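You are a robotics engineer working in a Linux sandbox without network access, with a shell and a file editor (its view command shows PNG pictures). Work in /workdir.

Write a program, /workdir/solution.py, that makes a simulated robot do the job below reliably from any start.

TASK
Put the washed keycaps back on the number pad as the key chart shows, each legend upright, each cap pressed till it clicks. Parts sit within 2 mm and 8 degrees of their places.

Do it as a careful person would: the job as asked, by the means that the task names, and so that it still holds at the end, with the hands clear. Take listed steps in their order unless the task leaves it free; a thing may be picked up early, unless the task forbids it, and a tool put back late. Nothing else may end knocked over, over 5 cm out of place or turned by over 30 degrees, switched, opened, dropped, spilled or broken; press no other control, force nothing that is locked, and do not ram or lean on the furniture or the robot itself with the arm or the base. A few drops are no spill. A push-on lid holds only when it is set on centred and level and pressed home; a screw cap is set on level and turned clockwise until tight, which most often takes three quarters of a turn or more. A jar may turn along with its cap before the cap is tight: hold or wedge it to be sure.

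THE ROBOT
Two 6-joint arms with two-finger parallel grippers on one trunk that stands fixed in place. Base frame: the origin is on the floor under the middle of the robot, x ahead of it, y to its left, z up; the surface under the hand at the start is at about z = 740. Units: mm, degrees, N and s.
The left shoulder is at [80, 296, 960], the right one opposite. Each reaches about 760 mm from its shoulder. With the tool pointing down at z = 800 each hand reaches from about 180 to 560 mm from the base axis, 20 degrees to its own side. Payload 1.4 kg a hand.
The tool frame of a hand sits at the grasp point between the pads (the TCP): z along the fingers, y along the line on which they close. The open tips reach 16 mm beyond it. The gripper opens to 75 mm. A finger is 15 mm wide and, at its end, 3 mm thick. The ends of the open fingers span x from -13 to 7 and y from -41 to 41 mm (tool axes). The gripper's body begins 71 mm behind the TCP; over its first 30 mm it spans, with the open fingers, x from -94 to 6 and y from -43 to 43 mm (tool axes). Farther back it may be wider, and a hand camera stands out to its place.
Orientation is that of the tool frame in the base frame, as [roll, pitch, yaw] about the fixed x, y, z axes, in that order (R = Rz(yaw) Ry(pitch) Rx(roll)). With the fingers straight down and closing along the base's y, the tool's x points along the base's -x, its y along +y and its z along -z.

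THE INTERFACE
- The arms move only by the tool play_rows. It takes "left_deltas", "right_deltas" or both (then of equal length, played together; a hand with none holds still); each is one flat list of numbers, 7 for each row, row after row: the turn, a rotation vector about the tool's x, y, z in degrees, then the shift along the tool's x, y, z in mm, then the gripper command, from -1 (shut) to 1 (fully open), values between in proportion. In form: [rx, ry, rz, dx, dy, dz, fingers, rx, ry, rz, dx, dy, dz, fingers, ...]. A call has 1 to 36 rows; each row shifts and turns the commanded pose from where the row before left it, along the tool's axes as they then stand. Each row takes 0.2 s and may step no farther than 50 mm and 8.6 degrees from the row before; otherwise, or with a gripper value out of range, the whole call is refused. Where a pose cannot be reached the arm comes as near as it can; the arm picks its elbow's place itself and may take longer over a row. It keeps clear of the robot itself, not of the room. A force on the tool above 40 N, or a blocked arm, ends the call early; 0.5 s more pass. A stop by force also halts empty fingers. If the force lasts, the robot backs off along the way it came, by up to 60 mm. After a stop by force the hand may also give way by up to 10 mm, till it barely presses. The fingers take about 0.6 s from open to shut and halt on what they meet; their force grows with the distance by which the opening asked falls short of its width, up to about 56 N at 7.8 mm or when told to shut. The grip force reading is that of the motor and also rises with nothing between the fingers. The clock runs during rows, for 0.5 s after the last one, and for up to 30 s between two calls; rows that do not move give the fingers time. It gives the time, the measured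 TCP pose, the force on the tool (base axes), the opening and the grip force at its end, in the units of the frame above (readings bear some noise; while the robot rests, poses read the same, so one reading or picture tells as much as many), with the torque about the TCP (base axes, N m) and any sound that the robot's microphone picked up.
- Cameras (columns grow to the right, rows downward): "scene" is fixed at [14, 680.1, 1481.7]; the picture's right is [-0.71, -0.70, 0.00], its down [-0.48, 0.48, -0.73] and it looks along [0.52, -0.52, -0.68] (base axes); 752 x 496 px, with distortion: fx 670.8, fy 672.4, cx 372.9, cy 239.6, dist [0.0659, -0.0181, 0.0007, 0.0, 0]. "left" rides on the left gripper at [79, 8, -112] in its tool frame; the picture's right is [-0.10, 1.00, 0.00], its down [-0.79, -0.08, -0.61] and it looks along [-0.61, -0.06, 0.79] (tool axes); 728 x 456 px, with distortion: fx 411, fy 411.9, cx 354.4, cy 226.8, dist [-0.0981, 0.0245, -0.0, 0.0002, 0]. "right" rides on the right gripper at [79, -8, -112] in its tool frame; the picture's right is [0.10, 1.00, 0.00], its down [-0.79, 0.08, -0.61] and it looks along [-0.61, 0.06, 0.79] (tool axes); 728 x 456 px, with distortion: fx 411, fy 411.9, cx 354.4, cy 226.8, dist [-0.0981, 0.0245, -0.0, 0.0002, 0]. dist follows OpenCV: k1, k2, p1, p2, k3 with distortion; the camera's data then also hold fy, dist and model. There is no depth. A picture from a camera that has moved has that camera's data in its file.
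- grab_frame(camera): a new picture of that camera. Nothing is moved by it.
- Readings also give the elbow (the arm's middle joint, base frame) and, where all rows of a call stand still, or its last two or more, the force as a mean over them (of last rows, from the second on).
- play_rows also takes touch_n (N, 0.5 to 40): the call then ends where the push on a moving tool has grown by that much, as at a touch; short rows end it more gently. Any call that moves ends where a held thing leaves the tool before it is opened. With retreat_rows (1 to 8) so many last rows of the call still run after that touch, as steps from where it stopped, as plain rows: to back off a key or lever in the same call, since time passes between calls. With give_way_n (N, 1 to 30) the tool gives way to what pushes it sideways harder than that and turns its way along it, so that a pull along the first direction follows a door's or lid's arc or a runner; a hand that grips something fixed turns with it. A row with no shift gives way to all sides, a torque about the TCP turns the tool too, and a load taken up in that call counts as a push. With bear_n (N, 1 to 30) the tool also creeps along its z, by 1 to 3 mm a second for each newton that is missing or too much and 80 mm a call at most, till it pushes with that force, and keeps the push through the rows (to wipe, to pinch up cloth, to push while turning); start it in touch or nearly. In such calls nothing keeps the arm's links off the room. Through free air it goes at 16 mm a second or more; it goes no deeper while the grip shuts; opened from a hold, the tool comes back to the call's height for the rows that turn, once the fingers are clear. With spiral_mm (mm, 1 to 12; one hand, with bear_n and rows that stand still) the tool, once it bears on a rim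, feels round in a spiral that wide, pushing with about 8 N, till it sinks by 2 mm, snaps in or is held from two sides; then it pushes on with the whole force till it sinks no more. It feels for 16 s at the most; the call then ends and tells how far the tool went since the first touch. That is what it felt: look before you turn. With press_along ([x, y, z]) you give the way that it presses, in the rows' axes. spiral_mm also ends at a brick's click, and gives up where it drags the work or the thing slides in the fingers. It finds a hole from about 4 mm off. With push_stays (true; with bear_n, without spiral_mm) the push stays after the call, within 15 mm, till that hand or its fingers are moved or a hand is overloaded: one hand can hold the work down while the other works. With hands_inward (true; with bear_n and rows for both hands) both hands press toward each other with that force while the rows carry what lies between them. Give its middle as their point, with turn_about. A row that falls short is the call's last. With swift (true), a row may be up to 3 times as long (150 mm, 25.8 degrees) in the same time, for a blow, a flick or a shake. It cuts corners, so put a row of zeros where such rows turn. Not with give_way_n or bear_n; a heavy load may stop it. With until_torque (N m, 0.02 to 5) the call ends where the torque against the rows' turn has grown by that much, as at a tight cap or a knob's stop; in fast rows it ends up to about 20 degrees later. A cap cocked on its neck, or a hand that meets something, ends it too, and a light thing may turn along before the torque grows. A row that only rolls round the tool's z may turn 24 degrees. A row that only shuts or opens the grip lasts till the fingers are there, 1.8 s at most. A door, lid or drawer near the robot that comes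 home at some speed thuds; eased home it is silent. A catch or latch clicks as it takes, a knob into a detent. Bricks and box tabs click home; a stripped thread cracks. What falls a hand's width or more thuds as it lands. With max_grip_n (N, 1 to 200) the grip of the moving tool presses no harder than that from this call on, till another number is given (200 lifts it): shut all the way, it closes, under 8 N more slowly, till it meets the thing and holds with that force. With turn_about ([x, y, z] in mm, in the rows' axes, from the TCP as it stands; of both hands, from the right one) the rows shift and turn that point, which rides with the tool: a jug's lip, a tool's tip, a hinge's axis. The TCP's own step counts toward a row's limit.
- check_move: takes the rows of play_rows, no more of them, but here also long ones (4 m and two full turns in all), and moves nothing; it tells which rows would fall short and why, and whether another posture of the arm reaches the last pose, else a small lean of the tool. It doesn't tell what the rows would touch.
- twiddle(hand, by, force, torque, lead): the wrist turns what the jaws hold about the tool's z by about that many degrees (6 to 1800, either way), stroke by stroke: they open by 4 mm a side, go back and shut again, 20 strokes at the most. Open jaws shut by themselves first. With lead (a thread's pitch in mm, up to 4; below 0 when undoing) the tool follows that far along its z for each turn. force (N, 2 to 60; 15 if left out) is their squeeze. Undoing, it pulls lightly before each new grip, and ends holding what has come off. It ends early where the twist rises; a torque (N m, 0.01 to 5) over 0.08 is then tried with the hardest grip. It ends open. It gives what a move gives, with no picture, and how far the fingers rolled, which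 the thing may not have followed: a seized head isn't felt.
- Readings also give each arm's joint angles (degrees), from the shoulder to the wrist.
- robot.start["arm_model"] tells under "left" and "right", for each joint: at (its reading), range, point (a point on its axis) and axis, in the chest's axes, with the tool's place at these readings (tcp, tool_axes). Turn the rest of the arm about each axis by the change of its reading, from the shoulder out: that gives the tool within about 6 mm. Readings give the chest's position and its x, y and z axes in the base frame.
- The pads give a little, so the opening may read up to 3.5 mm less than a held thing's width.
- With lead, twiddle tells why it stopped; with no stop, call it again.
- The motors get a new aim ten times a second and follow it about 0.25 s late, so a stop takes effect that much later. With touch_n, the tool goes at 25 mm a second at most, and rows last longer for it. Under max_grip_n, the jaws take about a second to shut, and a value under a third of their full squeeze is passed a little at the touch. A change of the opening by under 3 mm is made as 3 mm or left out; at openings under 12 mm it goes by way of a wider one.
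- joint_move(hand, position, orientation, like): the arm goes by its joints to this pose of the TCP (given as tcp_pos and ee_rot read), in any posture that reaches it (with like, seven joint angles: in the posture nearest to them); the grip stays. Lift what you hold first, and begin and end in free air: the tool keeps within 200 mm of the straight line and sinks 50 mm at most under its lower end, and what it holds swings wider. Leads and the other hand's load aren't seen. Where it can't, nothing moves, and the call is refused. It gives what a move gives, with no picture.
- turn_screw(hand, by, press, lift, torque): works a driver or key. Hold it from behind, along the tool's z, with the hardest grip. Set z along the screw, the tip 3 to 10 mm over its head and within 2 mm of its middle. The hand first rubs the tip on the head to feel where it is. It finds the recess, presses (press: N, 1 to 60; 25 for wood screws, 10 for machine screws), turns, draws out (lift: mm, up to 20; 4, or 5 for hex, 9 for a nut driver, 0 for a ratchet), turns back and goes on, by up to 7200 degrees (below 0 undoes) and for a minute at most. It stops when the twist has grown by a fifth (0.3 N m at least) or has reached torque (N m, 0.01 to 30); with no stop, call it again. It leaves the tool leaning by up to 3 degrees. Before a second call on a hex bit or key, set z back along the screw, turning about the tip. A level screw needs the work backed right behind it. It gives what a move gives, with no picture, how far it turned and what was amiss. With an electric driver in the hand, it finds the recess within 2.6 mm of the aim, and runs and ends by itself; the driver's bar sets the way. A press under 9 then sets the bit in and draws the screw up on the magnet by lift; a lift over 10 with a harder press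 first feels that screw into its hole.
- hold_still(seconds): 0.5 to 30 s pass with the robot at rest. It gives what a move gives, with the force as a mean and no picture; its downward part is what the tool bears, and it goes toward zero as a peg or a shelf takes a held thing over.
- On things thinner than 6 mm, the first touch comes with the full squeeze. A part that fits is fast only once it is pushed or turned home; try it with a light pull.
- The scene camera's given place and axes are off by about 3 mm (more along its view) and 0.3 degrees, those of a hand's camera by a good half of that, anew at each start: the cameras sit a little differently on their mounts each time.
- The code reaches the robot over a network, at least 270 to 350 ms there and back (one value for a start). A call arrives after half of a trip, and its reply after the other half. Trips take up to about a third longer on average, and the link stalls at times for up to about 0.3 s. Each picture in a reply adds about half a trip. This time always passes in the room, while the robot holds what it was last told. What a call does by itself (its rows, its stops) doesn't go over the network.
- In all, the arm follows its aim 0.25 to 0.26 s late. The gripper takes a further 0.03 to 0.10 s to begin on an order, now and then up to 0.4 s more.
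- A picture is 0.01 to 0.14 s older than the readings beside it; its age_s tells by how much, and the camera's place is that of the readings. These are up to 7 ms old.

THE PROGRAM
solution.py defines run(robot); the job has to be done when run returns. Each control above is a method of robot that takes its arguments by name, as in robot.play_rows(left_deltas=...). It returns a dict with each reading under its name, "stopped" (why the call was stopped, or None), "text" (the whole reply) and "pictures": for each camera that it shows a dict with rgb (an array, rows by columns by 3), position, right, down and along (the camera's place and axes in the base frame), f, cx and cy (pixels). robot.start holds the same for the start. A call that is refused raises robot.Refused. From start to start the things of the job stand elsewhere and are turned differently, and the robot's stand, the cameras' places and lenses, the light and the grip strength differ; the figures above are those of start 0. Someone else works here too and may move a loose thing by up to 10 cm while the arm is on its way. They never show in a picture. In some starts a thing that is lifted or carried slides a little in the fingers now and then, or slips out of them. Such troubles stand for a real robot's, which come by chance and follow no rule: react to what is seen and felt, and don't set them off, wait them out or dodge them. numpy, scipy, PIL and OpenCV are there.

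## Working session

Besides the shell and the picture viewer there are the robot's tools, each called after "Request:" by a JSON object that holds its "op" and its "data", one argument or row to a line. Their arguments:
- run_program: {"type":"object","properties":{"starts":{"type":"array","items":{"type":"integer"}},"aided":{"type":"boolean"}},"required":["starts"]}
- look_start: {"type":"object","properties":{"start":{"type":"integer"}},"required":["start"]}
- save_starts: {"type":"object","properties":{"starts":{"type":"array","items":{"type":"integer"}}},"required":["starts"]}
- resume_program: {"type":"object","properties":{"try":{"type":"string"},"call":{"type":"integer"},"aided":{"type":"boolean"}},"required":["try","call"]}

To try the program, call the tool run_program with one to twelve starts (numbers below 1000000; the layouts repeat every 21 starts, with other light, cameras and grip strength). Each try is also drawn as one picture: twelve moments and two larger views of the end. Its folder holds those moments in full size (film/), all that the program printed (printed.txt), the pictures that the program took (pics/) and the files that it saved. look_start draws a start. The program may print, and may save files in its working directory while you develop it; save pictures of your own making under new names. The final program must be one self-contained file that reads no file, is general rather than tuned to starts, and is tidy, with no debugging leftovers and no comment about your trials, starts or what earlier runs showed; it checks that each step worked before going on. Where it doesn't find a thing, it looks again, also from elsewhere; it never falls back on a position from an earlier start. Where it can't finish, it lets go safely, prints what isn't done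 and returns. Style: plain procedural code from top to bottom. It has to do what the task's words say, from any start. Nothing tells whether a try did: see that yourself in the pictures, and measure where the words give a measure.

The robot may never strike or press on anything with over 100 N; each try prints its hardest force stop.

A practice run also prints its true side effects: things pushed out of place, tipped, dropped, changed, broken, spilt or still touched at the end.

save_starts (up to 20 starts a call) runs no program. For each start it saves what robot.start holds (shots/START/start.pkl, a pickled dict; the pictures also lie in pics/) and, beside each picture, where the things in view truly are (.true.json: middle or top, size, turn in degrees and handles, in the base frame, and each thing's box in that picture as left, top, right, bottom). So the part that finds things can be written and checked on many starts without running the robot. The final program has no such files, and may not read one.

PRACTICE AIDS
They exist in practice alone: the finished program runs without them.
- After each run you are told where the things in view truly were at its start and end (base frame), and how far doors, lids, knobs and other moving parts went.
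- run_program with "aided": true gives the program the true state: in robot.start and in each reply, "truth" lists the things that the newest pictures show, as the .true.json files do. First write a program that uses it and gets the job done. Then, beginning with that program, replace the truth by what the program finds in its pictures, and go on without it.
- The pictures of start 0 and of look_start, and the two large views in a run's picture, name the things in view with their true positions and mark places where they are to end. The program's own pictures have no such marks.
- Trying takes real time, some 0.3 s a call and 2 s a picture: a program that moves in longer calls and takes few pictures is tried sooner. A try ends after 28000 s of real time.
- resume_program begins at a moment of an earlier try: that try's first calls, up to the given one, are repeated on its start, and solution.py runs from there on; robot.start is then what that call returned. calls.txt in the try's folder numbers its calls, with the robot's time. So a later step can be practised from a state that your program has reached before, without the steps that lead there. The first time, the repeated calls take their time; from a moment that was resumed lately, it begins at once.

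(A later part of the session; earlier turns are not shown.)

View /workdir/dev/v.png

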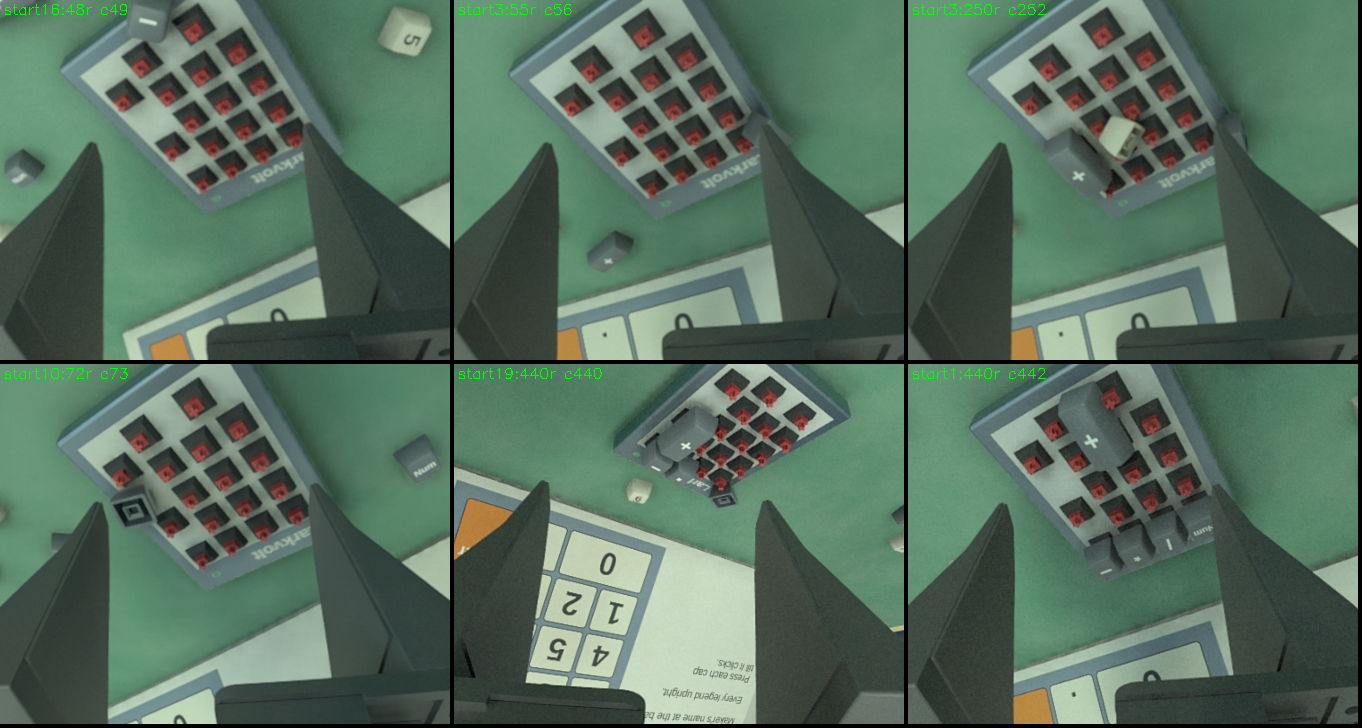

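```bash
cd /workdir; wc -l src/*.py; cat src/a_geom.py src/c_motion.py
```

```text
  148 src/a_geom.py
  220 src/b_edges.py
  260 src/c_motion.py
  168 src/d_see.py
   81 src/e_legend.py
  275 src/f_world.py
  270 src/g_plan.py
  454 src/h_act.py
   43 src/i_run.py
   76 src/z_dev.py
 1995 total
"""Put the keycaps back on the number pad, guided by the hand cameras.

Units are mm and degrees. Poses are 4 x 4 matrices. A cap's frame sits in the middle
of its underside, x towards the top of its legend; the pad's frame sits on the table
under the middle of the keys, x towards the maker's name.
"""
from collections import Counter
from functools import cache, partial
from itertools import product
from types import SimpleNamespace

import cv2
import numpy as np
from numpy.linalg import inv, norm
from scipy.ndimage import gaussian_filter1d, maximum_filter1d
from scipy.optimize import linear_sum_assignment

TABLE_Z = 740.0
PITCH = 19.05
PLATE_Z = 16.0
STEM_TOP = 28.3
SEAT_Z = 24.0
CAP_HEIGHT = 12.3
LEGEND_Z = 12.7
UPRIGHT, ON_SIDE, ON_TOP = 0, 101, 180

# The key chart: row (towards the back) and column (towards the left), in key pitches.
CHART = {"Num": (2, 1.5), "/": (2, 0.5), "*": (2, -0.5), "-": (2, -1.5),
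         "7": (1, 1.5), "8": (1, 0.5), "9": (1, -0.5), "+": (0.5, -1.5),
         "4": (0, 1.5), "5": (0, 0.5), "6": (0, -0.5),
         "1": (-1, 1.5), "2": (-1, 0.5), "3": (-1, -0.5), "Enter": (-1.5, -1.5),
         "0": (-2, 1), ".": (-2, -0.5)}

MAT, CASE, PLATE, BLACK, RED, LIGHT, DARK, ORANGE, FINGER, DARK_TIPPED = range(10)
COLOURS = np.array([(62, 108, 78), (60, 74, 92), (130, 138, 132), (22, 26, 28), (125, 35, 35),
                    (128, 143, 114), (56, 70, 66), (160, 85, 25), (38, 42, 40), (56, 70, 66)], float)

HANDS = ("left", "right")
JOINTS = [0, 1, 3, 4, 5, 6]
FRICTION = np.array([0.46, 1.4, 0.5, 0.7, 0.64, 0.6])
STIFFNESS = np.array([1.4, 1.4, 1.4, 0.2, 0.2, 0.2])
SHOULDER_OUT, UPPER_ARM, FOREARM, WRIST_LINK, WRIST, STRAIGHT_ELBOW = 20, 264, 252.2, 74, (-44, 0, -166.25), 13.76
MOUNT = {"left": (-28.46, -31.36, 91.76, 79, 8, -112), "right": (-30.59, -27.72, 81.1, 79, -8, -112)}

S = SimpleNamespace()


# ---------------------------------------------------------------- poses

def turn(vector):
    return cv2.Rodrigues(np.radians(np.asarray(vector, float)))[0]


def turn_vector(R):
    sine = np.array([R[2, 1] - R[1, 2], R[0, 2] - R[2, 0], R[1, 0] - R[0, 1]]) / 2
    size, cosine = norm(sine), (np.trace(R) - 1) / 2
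    if cosine < -0.99:
        return np.degrees(cv2.Rodrigues(np.ascontiguousarray(R))[0].ravel())
    return np.degrees(sine * (np.arctan2(size, cosine) / size if size > 1e-9 else 1))


def frame(R, position):
    T = np.eye(4)
    T[:3, :3], T[:3, 3] = R, position
    return T


def pose(vector):
    return frame(turn(vector[:3]), vector[3:])


def six(T):
    return np.r_[turn_vector(T[:3, :3]), T[:3, 3]]


def shift(x, y, z):
    return frame(np.eye(3), (x, y, z))


def flat(x, y, yaw, z=TABLE_Z):
    return pose((0, 0, yaw, x, y, z))


def yaw_of(T):
    return np.degrees(np.arctan2(T[1, 0], T[0, 0]))


def wrap(angle, period=360):
    return (angle + period / 2) % period - period / 2


def apply(T, points):
    return np.asarray(points, float) @ T[:3, :3].T + T[:3, 3]


def difference(A, B):
    """The turn and the shift, in the outer frame, that take pose B to pose A."""
    return np.r_[turn_vector(A[:3, :3] @ B[:3, :3].T), A[:3, 3] - B[:3, 3]]


def moved(T, change):
    return frame(turn(change[:3]) @ T[:3, :3], T[:3, 3] + change[3:])


# ---------------------------------------------------------------- arm kinematics

def forward(hand, q):
    """The tool's pose at joint angles q, and its change for a degree of each joint."""
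    model = S.robot.start["arm_model"][hand]
    R, t, points, axes = np.eye(3), np.array(S.robot.start["chest position"]), [], []
    for angle, i in zip(q, JOINTS):
        axis, point = np.array(model["axis"][i]), np.array(model["point"][i])
        axis /= norm(axis)
        points.append(R @ point + t)
        axes.append(R @ axis)
        step = turn(axis * (angle - model["at"][i]))
        t, R = t + R @ (point - step @ point), R @ step
    u, _, v = np.linalg.svd(R @ np.array(model["tool_axes"]).T)
    T = frame(u @ v, R @ model["tcp"] + t)
    return T, np.c_[axes, np.radians(np.cross(axes, T[:3, 3] - points))].T


def arm_base(hand):
    return np.add(S.robot.start["chest position"], S.robot.start["arm_model"][hand]["point"][0]) * (1, 1, 0)


def inverse(hand, T):
    """Joint angles for a tool pose, elbow up. Beyond its reach the arm points at the pose, not quite stretched."""
    mirror = 1 if hand == "left" else -1
    wrist = apply(T, WRIST) - arm_base(hand)
    heading = np.degrees(np.arctan2(wrist[1], wrist[0]))
    M = turn((0, 0, -heading)) @ T[:3, :3] * (-1, 1, -1)
    pitch, side, roll = np.arctan2(M[0, 2], M[2, 2]), -np.arcsin(M[1, 2]), np.arctan2(M[1, 0], M[1, 1])
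    out = norm(wrist[:2]) + WRIST_LINK * np.sin(pitch) - SHOULDER_OUT
    up = wrist[2] + WRIST_LINK * np.cos(pitch) - S.robot.start["chest position"][2]
    cosine = (out ** 2 + up ** 2 - UPPER_ARM ** 2 - FOREARM ** 2) / (2 * UPPER_ARM * FOREARM)
    bend = np.arccos(np.clip(cosine, -1, 0.97))
    lean = np.arctan2(out, up) - np.arctan2(FOREARM * np.sin(bend), UPPER_ARM + FOREARM * np.cos(bend))
    lean, bend, pitch, side, roll = np.degrees([lean, bend, pitch, side, roll])
    bend += STRAIGHT_ELBOW
    return np.array([-mirror * heading, lean, bend, 180 + pitch - lean - bend, 90 + mirror * side, mirror * roll])


def read_pose(reply, hand):
    roll, pitch, yaw = reply[hand + "_ee_rot"]
    return frame(turn((0, 0, yaw)) @ turn((0, pitch, 0)) @ turn((roll, 0, 0)), reply[hand + "_tcp_pos"])


# ---------------------------------------------------------------- where the hands truly are

# Per arm the filter holds: four joint offsets that turn the tool, an offset of its place in the base
# and in the tool frame, five terms that vary with posture, and a local rest that fades as the arm moves.
ARM_SPREAD = np.r_[0.8, 3.5, 3.5, 3.5, [4] * 6, [2] * 5]
LOCAL_SPREAD = np.array([0.35, 0.35, 0.35, 1.5, 1.5, 1.5])
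ARM_STATE = {"left": slice(0, 21), "right": slice(21, 42)}
LOCAL_STATE = {"left": slice(15, 21), "right": slice(36, 42)}
PAD_STATE = slice(42, 45)


def error_terms(hand, q):
    """How the filter's state turns and shifts the tool at joint angles q."""
    T, J = forward(hand, q)
    terms = np.zeros((6, 45))
    arm = terms[:, ARM_STATE[hand]]
    arm[:3, :4] = J[:3, [0, 3, 4, 5]]
    arm[3:, 4:15] = np.c_[np.eye(3), T[:3, :3] - S.home[hand][0][:3, :3], (J - S.home[hand][1])[3:, :5]]
    arm[:, 15:] = np.eye(6)
    return terms


def pose_at(hand, q):
    """Where the tool truly stands at the joint readings q."""
    return moved(forward(hand, q)[0], error_terms(hand, q) @ S.state)


def tool_pose(hand):
    return moved(S.read[hand], error_terms(hand, S.joints[hand]) @ S.state)


def camera_pose(hand):
    return tool_pose(hand) @ S.mount[hand]


def joints_for(hand, T):
    """The joint readings at which the tool truly stands at T."""
    q = inverse(hand, T)
    for _ in range(2):
        q = inverse(hand, moved(T, -error_terms(hand, q) @ S.state))
    return q


def pad_pose():
    return flat(*S.state[PAD_STATE])


def learn(hand, seen, on_pad=False):
    """Update the filter from a fitted thing that lies flat on the table, or from the pad as a landmark."""
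    tool = tool_pose(hand)
    found = tool @ S.mount[hand] @ seen.T
    expected = pad_pose() if on_pad else flat(found[0, 3], found[1, 3], yaw_of(found))
    terms = error_terms(hand, S.joints[hand])
    terms[3:] += np.radians(np.cross(terms[:3].T, found[:3, 3] - tool[:3, 3])).T
    terms[[3, 4, 2], PAD_STATE] = -np.eye(3)
    axes = np.kron(np.eye(2), found[:3, :3])
    floor = np.diag(np.square([0.15] * 3 + [0.2] * 3 if on_pad else [2] * 3 + [0.5] * 3))
    noise = axes @ inv(seen.information + 1e-4 * np.eye(6)) @ axes.T * 0.6 + floor
    rows = slice(None) if on_pad else [0, 1, 5]
    terms, noise, error = terms[rows], noise[rows][:, rows], difference(expected, found)[rows]
    if error @ np.linalg.solve(terms @ S.doubt @ terms.T + noise, error) > 35:
        print("      SURPRISE", on_pad, error)  #DEV
        if not on_pad:
            return
        S.doubt[PAD_STATE, PAD_STATE] += np.diag(np.square([50, 50, 20]))
    gain = S.doubt @ terms.T @ inv(terms @ S.doubt @ terms.T + noise)
    S.state = S.state + gain @ error
    S.doubt = S.doubt - gain @ terms @ S.doubt
    S.doubt = (S.doubt + S.doubt.T) / 2


def take_pose(hand, T, q):
    """Note a new reading of the tool's pose; what was learnt locally fades with the way gone."""
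    at, J = forward(hand, q)
    q = q + np.linalg.solve(J, difference(T, at))
    keep, local = np.exp(-(norm(q - S.joints[hand]) + 0.2) / 25), LOCAL_STATE[hand]
    S.state[local] *= keep
    S.doubt[local] *= keep
    S.doubt[:, local] *= keep
    S.doubt[local, local] += np.diag((1 - keep ** 2) * LOCAL_SPREAD ** 2)
    S.read[hand], S.joints[hand] = T, q


def take_reading(reply):
    S.reading = reply
    S.clicked |= any(line.startswith("heard") and "snap" in line for line in reply["text"].splitlines())
    for hand in HANDS:
        take_pose(hand, read_pose(reply, hand), np.array(reply[hand + "_joint angles"])[JOINTS])


def begin(robot):
    S.robot, S.reading = robot, robot.start
    S.read = {hand: read_pose(robot.start, hand) for hand in HANDS}
    S.joints = {hand: np.array(robot.start[hand + "_joint angles"])[JOINTS] for hand in HANDS}
    S.aim, S.aim_joints = dict(S.read), dict(S.joints)
    S.opening = {hand: S.reading[hand + "_width"] for hand in HANDS}
    S.mount = {hand: pose(MOUNT[hand]) for hand in HANDS}
    S.calibrated, S.fresh = {hand: 0 for hand in HANDS}, {hand: 0 for hand in HANDS}
    S.seated, S.silent, S.doubtful = set(), set(), set()
    S.caps, S.held, S.pad_found, S.clicked = [], None, False, False
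    S.tries, S.trim, S.pad_before, S.mislaid = Counter(), np.zeros(6), None, None
    S.bare, S.parked = np.zeros(MAP.shape[:2], bool), set()
    S.home = {hand: forward(hand, (0, 40, 80, 40, 90, 0)) for hand in HANDS}
    S.state = np.zeros(45)
    S.doubt = np.diag(np.r_[ARM_SPREAD, LOCAL_SPREAD, ARM_SPREAD, LOCAL_SPREAD, 100, 100, 20] ** 2)
    S.unknown, S.views = search_area(), survey_views()


# ---------------------------------------------------------------- moving

LIFTING, WRIST_JOINTS = [1, 3], [3, 4, 5]
FIRM, GENTLE = 25, 4


def friction(hand, q):
    """How far each joint's aim must lead it before it moves. The shoulder's grows as the arm reaches out."""
    radius = norm((forward(hand, q)[0][:3, 3] - arm_base(hand))[:2])
    return FRICTION + (0, np.interp(radius, (250, 340, 470, 640), (-0.7, -0.28, 0.02, 0.3)), 0, 0, 0, 0)


def send(hand, aims, **options):
    """Aim the joints at a list of angles, a row each; an entry may also be a new opening."""
    S.parked.discard(hand)
    S.fresh[hand] -= 1
    rows = []
    for aim in aims:
        if np.ndim(aim) == 0:
            S.opening[hand], aim = aim, S.aim_joints[hand]
        step = six(inv(S.aim[hand]) @ forward(hand, aim)[0])
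        parts = int(max(norm(step[:3]) / 7.5, norm(step[3:]) / 40)) + 1
        for between in np.linspace(S.aim_joints[hand], aim, parts + 1)[1:]:
            T = forward(hand, between)[0]
            rows.append([*six(inv(S.aim[hand]) @ T), min(S.opening[hand] / 37.5 - 1, 1)])
            S.aim[hand] = T
        S.aim_joints[hand] = aim
    for first in range(0, len(rows), 36):
        take_reading(S.robot.play_rows(**{hand + "_deltas": np.ravel(rows[first:first + 36]).tolist()}, **options))
        if S.reading["stopped"] or "out of reach" in S.reading["text"]:
            S.aim[hand], S.aim_joints[hand], S.fresh[hand] = S.read[hand], S.joints[hand], 0
            break
    trace(hand, len(rows))  #DEV


def renew_aim(hand):
    """When the commanded pose is in doubt, send the arm to where it stands, so that it is known exactly."""
    if S.fresh[hand] > 0:
        return
    try:
        reply = S.robot.joint_move(hand=hand, position=S.reading[hand + "_tcp_pos"],
                                   orientation=S.reading[hand + "_ee_rot"])
    except S.robot.Refused:
        print("      RENEW REFUSED")  #DEV
        return
    S.aim[hand], S.aim_joints[hand], S.fresh[hand] = S.read[hand], S.joints[hand], 40
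    take_reading(reply)


def paced(hand, path):
    """Add steps where the joints' offsets change quickly, as in a stretched arm, or the tool would swing out."""
    stops = [S.joints[hand]] + path
    offsets = [np.linalg.solve(forward(hand, q)[1], error_terms(hand, q) @ S.state) for q in stops]
    counts = abs(np.diff(offsets, axis=0)).max(1).astype(int) + 2
    return [q for start, end, count in zip(stops, path, counts) for q in np.linspace(start, end, count)[1:]]


def play(hand, path):
    """Lead the joints through a list of angles with their friction made up for, and leave them slack."""
    path, aims, side = paced(hand, path), [], np.zeros(6)
    for before, q in zip([S.joints[hand]] + path, path):
        side = np.clip(side + (q - before) / 0.1, -1, 1)
        aims.append(q + side * friction(hand, q))
    send(hand, aims + aims[-1:] + path[-1:], max_grip_n=GENTLE)
    if (abs(S.joints[hand] - path[-1]) > FRICTION + 0.6).any():
        S.fresh[hand] = 0


def grip_pose(tilt, ahead, height):
    """The tool's pose over a point: leaning outwards, the fingers' lowest corners so far ahead and above."""
    R = turn((0, 180 - tilt, 0))
    return frame(R, (ahead, 0, height) - R @ TIP)


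def eased(start, end, count):
    return [start + (end - start) * (1 - np.cos(a)) / 2 for a in np.linspace(0, np.pi, count + 1)[1:]]


def tip_error(hand, q, T):
    return difference(T @ shift(*TIP), pose_at(hand, q) @ shift(*TIP))


def solved(hand, q, T, joints, scale=np.diag([0.02, 0.02, 0.2, 1, 1, 1])):
    """The angles that, from q and by these joints alone, bring the fingertips nearest to where they are at T."""
    q = q.copy()
    for _ in range(3):
        q[joints] += np.linalg.lstsq(scale @ forward(hand, q)[1][:, joints], scale @ tip_error(hand, q, T))[0]
    return q


def raised(hand, q, height):
    return solved(hand, q, shift(0, 0, height) @ pose_at(hand, q), LIFTING)


def rise(hand, height):
    play(hand, [raised(hand, S.joints[hand], height * part) for part in (0.04, 0.1, 0.2, 0.35, 0.6, 1)])


def settle(hand, q, height):
    """Come down on to joint angles q from this height, allowing for how far the last descents here missed."""
    renew_aim(hand)
    end = q - S.trim
    top = raised(hand, end, height)
    short = pose_at(hand, top)[2, 3] - tool_pose(hand)[2, 3]
    start = [raised(hand, S.joints[hand], short)] if short > 0 else []
    play(hand, start + [top + (end - top) * part for part in (0, 0, 0.35, 0.65, 0.87, 1)])
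    S.trim = S.trim + np.clip(S.joints[hand] - q, -1, 1) * (0, 0.5, 0.15, 0.3, 0, 0)
    print("      miss", S.joints[hand] - q)  #DEV


def reach(hand, T, height, tolerance):
    """Bring the fingertips to within a tolerance of a pose: ahead, aside and in height.

    The joints stick and slip, so as few as will do are used: kicks of the wrist, or else a new descent."""
    scale = np.kron(np.eye(2), turn((0, 0, -yaw_of(T)))) / np.r_[3, 3, 2, tolerance][:, None]
    error = lambda q: abs(scale @ tip_error(hand, q, T)).max()
    kick, step = np.ones(6), np.zeros(6)
    for attempt in range(8):
        q, allowed = S.joints[hand], 1 + 0.06 * attempt
        print("      reach", scale @ tip_error(hand, q, T))  #DEV
        if error(q) < allowed or attempt and S.reading["stopped"]:
            return
        last, step = step, solved(hand, q, T, WRIST_JOINTS, scale) - q
        if error(q + step) < allowed - 0.25 and abs(step[3:5]).max() < 1.2:
            step[abs(step) < 0.08] = 0
            kick = np.where(step * last > 0.5 * last ** 2, kick + 0.15, 1)
            send(hand, [q + step + np.sign(step) * kick * FRICTION] * 3 + [q + step])
        else:
            goal, step = solved(hand, q, T, [1] + WRIST_JOINTS, scale), np.zeros(6)
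            settle(hand, goal if error(goal) < 0.75 else joints_for(hand, T), height)


def lower(hand, T, beyond, squeeze=GENTLE):
    """Go straight down to a pose and aim so far beyond it, so that what is met is pressed lightly."""
    q, end = S.joints[hand], solved(hand, S.joints[hand], T, LIFTING)
    past = raised(hand, end, -beyond)
    path = paced(hand, eased(q, end, 8)[1:]) + [end + (past - end) * part for part in (0.3, 0.6, 1, 1)]
    send(hand, [p + np.sign(past - q) * friction(hand, q) for p in path], max_grip_n=squeeze)


def push(hand, force):
    """Press straight down on what holds the tool up, by aiming each joint as far ahead as its spring needs."""
    give = -np.degrees(forward(hand, S.joints[hand])[1][5]) / 1000 / STIFFNESS
    aim = S.joints[hand] + give * force + friction(hand, S.joints[hand]) * (0, 1, 1, 0, 0, 0)
    send(hand, np.linspace(S.aim_joints[hand], aim, 5)[[1, 2, 3, 4, 4]])


def ease_off(hand):
    """Take the push off the tool, so that it stays where it is when the fingers open."""
    send(hand, [(S.aim_joints[hand] + S.joints[hand]) / 2, S.joints[hand], S.joints[hand]])
```

```bash
cd /workdir; cat src/f_world.py
```

```text
# ---------------------------------------------------------------- keeping track of the things

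CELL = 2.5
MAP = np.dstack(np.meshgrid(np.arange(50, 950, CELL), np.arange(-600, 750, CELL), TABLE_Z, indexing="ij"))
COARSE = MAP[::6, ::6]
PAD_MAP = np.dstack(np.meshgrid(np.arange(-80, 90, 0.5), np.arange(-70, 70, 0.5), 26, indexing="ij"))


def in_view(picture, points, hidden=None):
    """The share of these points, given in the camera's frame, that the picture shows."""
    shown = np.ones(picture["rgb"].shape[:2]) if hidden is None else ~hidden
    return sampled(picture, shown, points.reshape(1, -1, 3)).mean()


def see_pad(hand, picture, front):
    """Fit the pad where it is expected or, failing that, wherever it is. Gives its pose in the camera's frame."""
    model, T = pad_model(S.seated), inv(camera_pose(hand)) @ pad_pose()
    least = 0.66 - 0.009 * len(S.seated) - 0.05 * (S.mislaid is not None)
    good = lambda seen: seen.share > least and seen.count > 150
    if S.pad_found:
        shown = in_view(picture, apply(T, [seat(key)[:3, 3] for key in KEYS]), outline_mask(picture, joined(front)[0]))
        if shown < 0.3 or T[2, 3] > 420:
            return None
        seen = fit(picture, slid(picture, T, model, front, 30), model, front, (3, 3, 3, 8, 8, 8))
        print("      pad %.2f %d shown %.1f" % (seen.share, seen.count, shown), difference(camera_pose(hand) @ seen.T, pad_pose()))  #DEV
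        if good(seen):
            S.doubt[PAD_STATE, PAD_STATE] += np.diag(np.square([0.3, 0.3, 0.15]))
            learn(hand, seen, on_pad=True)
            return seen.T
        if seen.share > 0.45 or seen.points < 300 or not is_steep(T):
            return None
        S.pad_found = False
    seen = search_pad(hand, picture, front)
    print("      search %.2f %d" % (seen.share, seen.count), six(camera_pose(hand) @ seen.T))  #DEV
    if not good(seen):
        return None
    T = camera_pose(hand) @ seen.T
    S.state[PAD_STATE], S.pad_found = (T[0, 3], T[1, 3], yaw_of(T)), True
    S.doubt[PAD_STATE, PAD_STATE] += np.diag(np.square([50, 50, 20]))
    learn(hand, seen, on_pad=True)
    return seen.T


def add_reading(cap, picture, T, hidden):
    """Read the legend of a cap that stands at T in the camera's frame, if its top is in plain view."""
    face = apply(T, [(x, y, CAP_HEIGHT) for x in (-5, 0, 5) for y in (-5, 0, 5)])
    doubt = read_legend(top_face(picture, T, cap.kind), cap.kind) if in_view(picture, face, hidden) > 0.99 else None
    if doubt is not None:
        total = np.minimum(cap.doubt, 0.75 * UNLIKELY) + doubt
        cap.doubt, cap.read = total - total.min(), True


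def model_of(cap, T):
    return placed(T, cap_model(cap.kind, cap.roll))


def gap(A, B):
    return norm((A - B)[:2, 3])


def forget(cap):
    S.caps = [other for other in S.caps if other is not cap]


def is_listed(cap):
    return any(other is cap for other in S.caps)


def lose(cap, T):
    """Forget a cap, and mark the mat around T for a new search."""
    print("   LOSE", cap.key, cap.roll, T[:3, 3])  #DEV
    forget(cap)
    if cap.read or cap.roll:
        S.unknown[norm(COARSE[..., :2] - T[:2, 3], axis=2) < 130] = 3


def is_steep(T):
    """Does the camera look down steeply on what stands at T in its frame?"""
    return -T[:3, 2] @ T[:3, 3] > 0.65 * norm(T[:3, 3])


def is_on_pad(T):
    return S.pad_found and (abs(apply(inv(pad_pose()), T[:3, 3])[:2] - (5, 0)) < (64, 48)).all()


def new_cap(kind, roll, T):
    doubt = np.array([[10.0 * (colour_of(key) != colour_of(kind))] * 4 for key in KEYS])
    return SimpleNamespace(kind=kind, roll=roll, T=T, doubt=doubt, key=None, seen=None,
                           read=False, steep=False, distance=np.inf)


def note_cap(hand, picture, seen, cap, hidden):
    """Enter a fitted cap in the list of loose caps; cap is the entry that it is thought to belong to."""
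    T, distance = camera_pose(hand) @ seen.T, norm(seen.T[:3, 3]) + (0 if seen.whole else 300)
    twist = lambda: wrap(yaw_of(T) - yaw_of(cap.T), symmetry(cap.kind, cap.roll))
    if cap is not None and ((seen.kind, seen.roll) != (cap.kind, cap.roll) or abs(twist()) > 20):
        if distance > max(cap.distance, 220):
            return
        forget(cap)
    if not is_listed(cap):
        cap = new_cap(seen.kind, seen.roll, T)
        S.caps.append(cap)
    yaw = yaw_of(cap.T) + twist()
    if distance < cap.distance + 60 or distance < 220:
        cap.T, cap.distance = flat(*T[:2, 3], yaw), distance
    cap.seen, cap.steep = seen.T @ flat(0, 0, yaw - yaw_of(T), 0), cap.steep or distance < 260 and is_steep(seen.T)
    if seen.share > 0.6 and not cap.roll:
        add_reading(cap, picture, cap.seen, hidden)


def follow_cap(picture, to_camera, cap, front):
    """Fit a listed cap where it is expected, if that is near and in view."""
    T, model = to_camera @ cap.T, cap_model(cap.kind, cap.roll)
    if T[2, 3] > 250 or in_view(picture, apply(T, model[0])) < 0.7:
        return None
    others = front + [model_of(other, to_camera @ other.T) for other in S.caps
                      if other is not cap and norm(other.T - cap.T) < 60]
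    seen = fit_cap(picture, slid(picture, T, model, others, 18), cap.kind, cap.roll, others, (1.5, 1.5, 6, 4, 4, 4))
    seen.whole, seen.cap = True, cap
    trusted = cap.read or cap.roll and not is_steep(T)
    least = 0.4 if cap.roll and cap.steep else 0.6 if trusted else 0.85
    return seen if seen.count > 25 and seen.share > least else None


def see_caps(hand, picture, front):
    """Follow the listed caps, find those that are new in the picture, and drop entries that are bare or double."""
    to_camera, hidden = inv(camera_pose(hand)), outline_mask(picture, joined(front)[0])
    followed = []
    for cap in sorted(S.caps, key=lambda cap: (not cap.read, cap.distance)):
        cap.seen, seen = None, follow_cap(picture, to_camera, cap, front)
        if seen is not None and any(norm((seen.T - other.T)[:3, 3]) < 13 for other in followed):
            forget(cap)
        elif seen is not None:
            followed.append(seen)
    found = find_caps(hand, picture, front + [model_of(seen, seen.T) for seen in followed])
    for seen in followed + found:
        if seen.whole and seen.share > 0.75 and not seen.roll:
            learn(hand, seen)
    for seen in followed:
        note_cap(hand, picture, seen, seen.cap, hidden)
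    to_camera = inv(camera_pose(hand))
    for seen in found:
        T = camera_pose(hand) @ seen.T
        near = [cap for cap in S.caps if gap(cap.T, T) < (22 if cap.seen is None else 13)]
        if all(cap.seen is None for cap in near) and not is_on_pad(T):
            note_cap(hand, picture, seen, min(near, key=lambda cap: gap(cap.T, T), default=None), hidden)
    bare, around = ~picture["things"] & ~hidden, block((0, 0), 7, 4, 0, CAP_HEIGHT)
    for cap in [cap for cap in S.caps if cap.seen is None]:
        doubled = any(other.seen is not None and gap(cap.T, other.T) < 32 and other.distance < cap.distance + 60
                      for other in S.caps)
        if doubled or in_view(picture, apply(to_camera @ cap.T, around), ~bare) > 0.95:
            lose(cap, cap.T)
    points = apply(to_camera, MAP)
    S.bare |= (sampled(picture, bare, points) > 0.99) & (points[..., 2] < 600)


def felt_height(hand, cap):
    """How high on its tapered sides the fingers hold the cap, by how far they have closed."""
    extra = extra_size(cap.kind)[abs(cap.grip[:2, 1]).argmax()]
    return (17.95 + 2 * extra - S.reading[hand + "_width"] - 0.016 * S.reading[hand + "_finger_force"]) / 0.4


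def squared(grip):
    """The grip after the shut fingers have centred the cap and turned its sides parallel to their faces."""
    twist = np.degrees(np.arctan2(-grip[0, 1], grip[1, 1]))
    R, tip = turn((0, 0, -wrap(twist, 90))) @ grip[:3, :3], apply(grip, TIP)
    tip[abs(R[:2, 1]).argmax()] = 0
    return frame(R, tip - R @ TIP)


def see_held(hand, picture, cap, others):
    """Check by its legend that the held cap has not moved; if it has, or is newly gripped, measure how it is held."""
    i, quarter = divmod(cap.doubt.argmin(), 4)
    mark = lambda T: legend_shift(top_face(picture, T, cap.kind), KEYS[i], quarter, 0.3)
    cap.seen = T = inv(cap.grip @ S.mount[hand])
    if cap.roll or cap.mark is not None and norm(mark(T) - cap.mark) < 0.6:
        print("      held", S.match, "w", S.reading[hand + "_width"])  #DEV
        return
    print("      moved?", mark(T), S.match[0], cap.mark, "tip", apply(cap.grip, TIP), "felt %.1f" % felt_height(hand, cap))  #DEV
    spread = (2.5, 2.5, 2.5, 1.2, 1.2, 1.2) if cap.mark is None else (6, 6, 6, 2, 2, 2)
    seen = fit_cap(picture, slid(picture, T, cap_model(cap.kind), others, 15), cap.kind, UPRIGHT, others, spread)
    slope = -seen.T[:3, 2] @ seen.T[:3, 3] / norm(seen.T[:3, 3])
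    excess = felt_height(hand, cap) - apply(inv(S.mount[hand] @ seen.T), TIP)[2]
    grip = squared(inv(S.mount[hand] @ farther(seen.T, excess * slope / (slope ** 2 + 0.18))))
    cap.seen = inv(grip @ S.mount[hand])
    print("      REFIT %.2f %d" % (seen.share, seen.count), "turn", six(cap.grip @ S.mount[hand] @ cap.seen)[:3], "tip", apply(inv(S.mount[hand] @ cap.seen), TIP), "excess %.1f" % excess, mark(cap.seen), S.match[0])  #DEV
    if seen.share > 0.55 and abs(excess) < 2.2 and norm(mark(cap.seen)) < 2.1:
        cap.grip, cap.mark = grip, mark(cap.seen)
    else:
        cap.seen = None


def look(hand):
    """Take a picture and bring all that is known up to date."""
    picture = snapshot(hand)
    if S.reading[hand + "_width"] > 70:
        calibrate(hand, picture)
    front = [own_gripper(hand)]
    held = [] if S.held is None else [model_of(S.held, inv(S.held.grip @ S.mount[hand]))]
    S.pad_seen = see_pad(hand, picture, front + held)
    if S.pad_found:
        T = inv(camera_pose(hand)) @ pad_pose() if S.pad_seen is None else S.pad_seen
        front.append(placed(T, pad_model(S.seated)))
    if held:
        see_held(hand, picture, S.held, front)
    see_caps(hand, picture, front + held)
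    name_caps()
    return picture


def name_caps():
    """Give each loose upright cap the key that fits best with all the legends read."""
    for cap in S.caps:
        cap.key = None
    caps = [cap for cap in S.caps if not cap.roll and (cap.read or cap.distance < 420)]
    keys = [key for key in KEYS if key not in S.seated and (S.held is None or key != S.held.key)]
    if caps and keys:
        doubts = [[cap.doubt[KEYS.index(key)].min() + cap.distance / 200 + 3 * (not cap.read) for key in keys]
                  for cap in caps]
        for i, j in zip(*linear_sum_assignment(doubts)):
            caps[i].key = keys[j]


def stem_shows(picture, key):
    points = apply(S.pad_seen @ seat(key), [[(x, y, 0) for x in (-1, 0, 1) for y in (-1, 0, 1)]])
    red, green, blue = sampled(picture, picture["rgb"], points).mean((0, 1))
    return red > 1.5 * green and blue > 0.7 * green


def sits_on_stem(picture, key):
    """Does the key's legend stand upright in its place on the pad?"""
    face = top_face(picture, S.pad_seen @ seat(key), key)
    return norm(legend_shift(face, key, least=0.55)) < 2 and not stem_shows(picture, key)


def pad_from_above(hand, picture):
    """The picture of the pad as if taken from straight above, and where it shows neither the hand nor a listed cap."""
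    points = apply(S.pad_seen, PAD_MAP)
    known = [own_gripper(hand)] + [model_of(cap, cap.seen) for cap in S.caps if cap.seen is not None]
    return SimpleNamespace(hand=hand, rgb=sampled(picture, picture["rgb"], points),
                           shown=sampled(picture, ~outline_mask(picture, joined(known)[0], 4), points) > 0.99,
                           things=sampled(picture, picture["things"], points) > 0.5)


def stray_points(now, before):
    """Points on whatever has come to lie on the pad between two pictures of it; None if nothing has."""
    change = norm(cv2.GaussianBlur(now.rgb - before.rgb, (0, 0), 1.5), axis=2)
    mask = ((change > 15) & now.shown & before.shown & now.things).astype(np.uint8)
    for operation, size in ((cv2.MORPH_OPEN, 3), (cv2.MORPH_CLOSE, 13), (cv2.MORPH_OPEN, 15)):
        mask = cv2.morphologyEx(mask, operation, cv2.getStructuringElement(cv2.MORPH_ELLIPSE, (size, size)))
    labels = cv2.connectedComponents(mask)[1]
    areas = np.bincount(labels.ravel(), mask.ravel()) / 4
    print("  stray area", areas.max())  #DEV
    if areas.max() < 100:
        return None
    points, camera = PAD_MAP[labels == areas.argmax()], inv(S.pad_seen)[:3, 3]
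    heights = height_map(placed(pad_pose(), pad_model(S.seated))[0])[tuple(cells(apply(pad_pose(), points)).T)]
    level = np.percentile(heights, 80) + 6
    return apply(pad_pose(), camera + (points - camera) * (level - camera[2]) / (points[0, 2] - camera[2]))


def upright_turns(cap):
    """The turns about its own axis after which the cap's frame may point to the top of its legend."""
    doubt = np.zeros(4) if cap.key is None else cap.doubt[KEYS.index(cap.key)]
    return [90 * quarter for quarter in np.argsort(doubt) if doubt[quarter] < doubt.min() + 6]


def is_sure(cap):
    """Have the readings settled both which key the cap is and which way up?"""
    others = [cap.doubt[i].min() for i, key in enumerate(KEYS) if key != cap.key and key not in S.seated]
    turns = upright_turns(cap)
    return (cap.doubt[KEYS.index(cap.key)].min() + 12 < min(others, default=UNLIKELY)
            and (len(turns) == 1 or cap.key in SAME_BOTH_WAYS))
```

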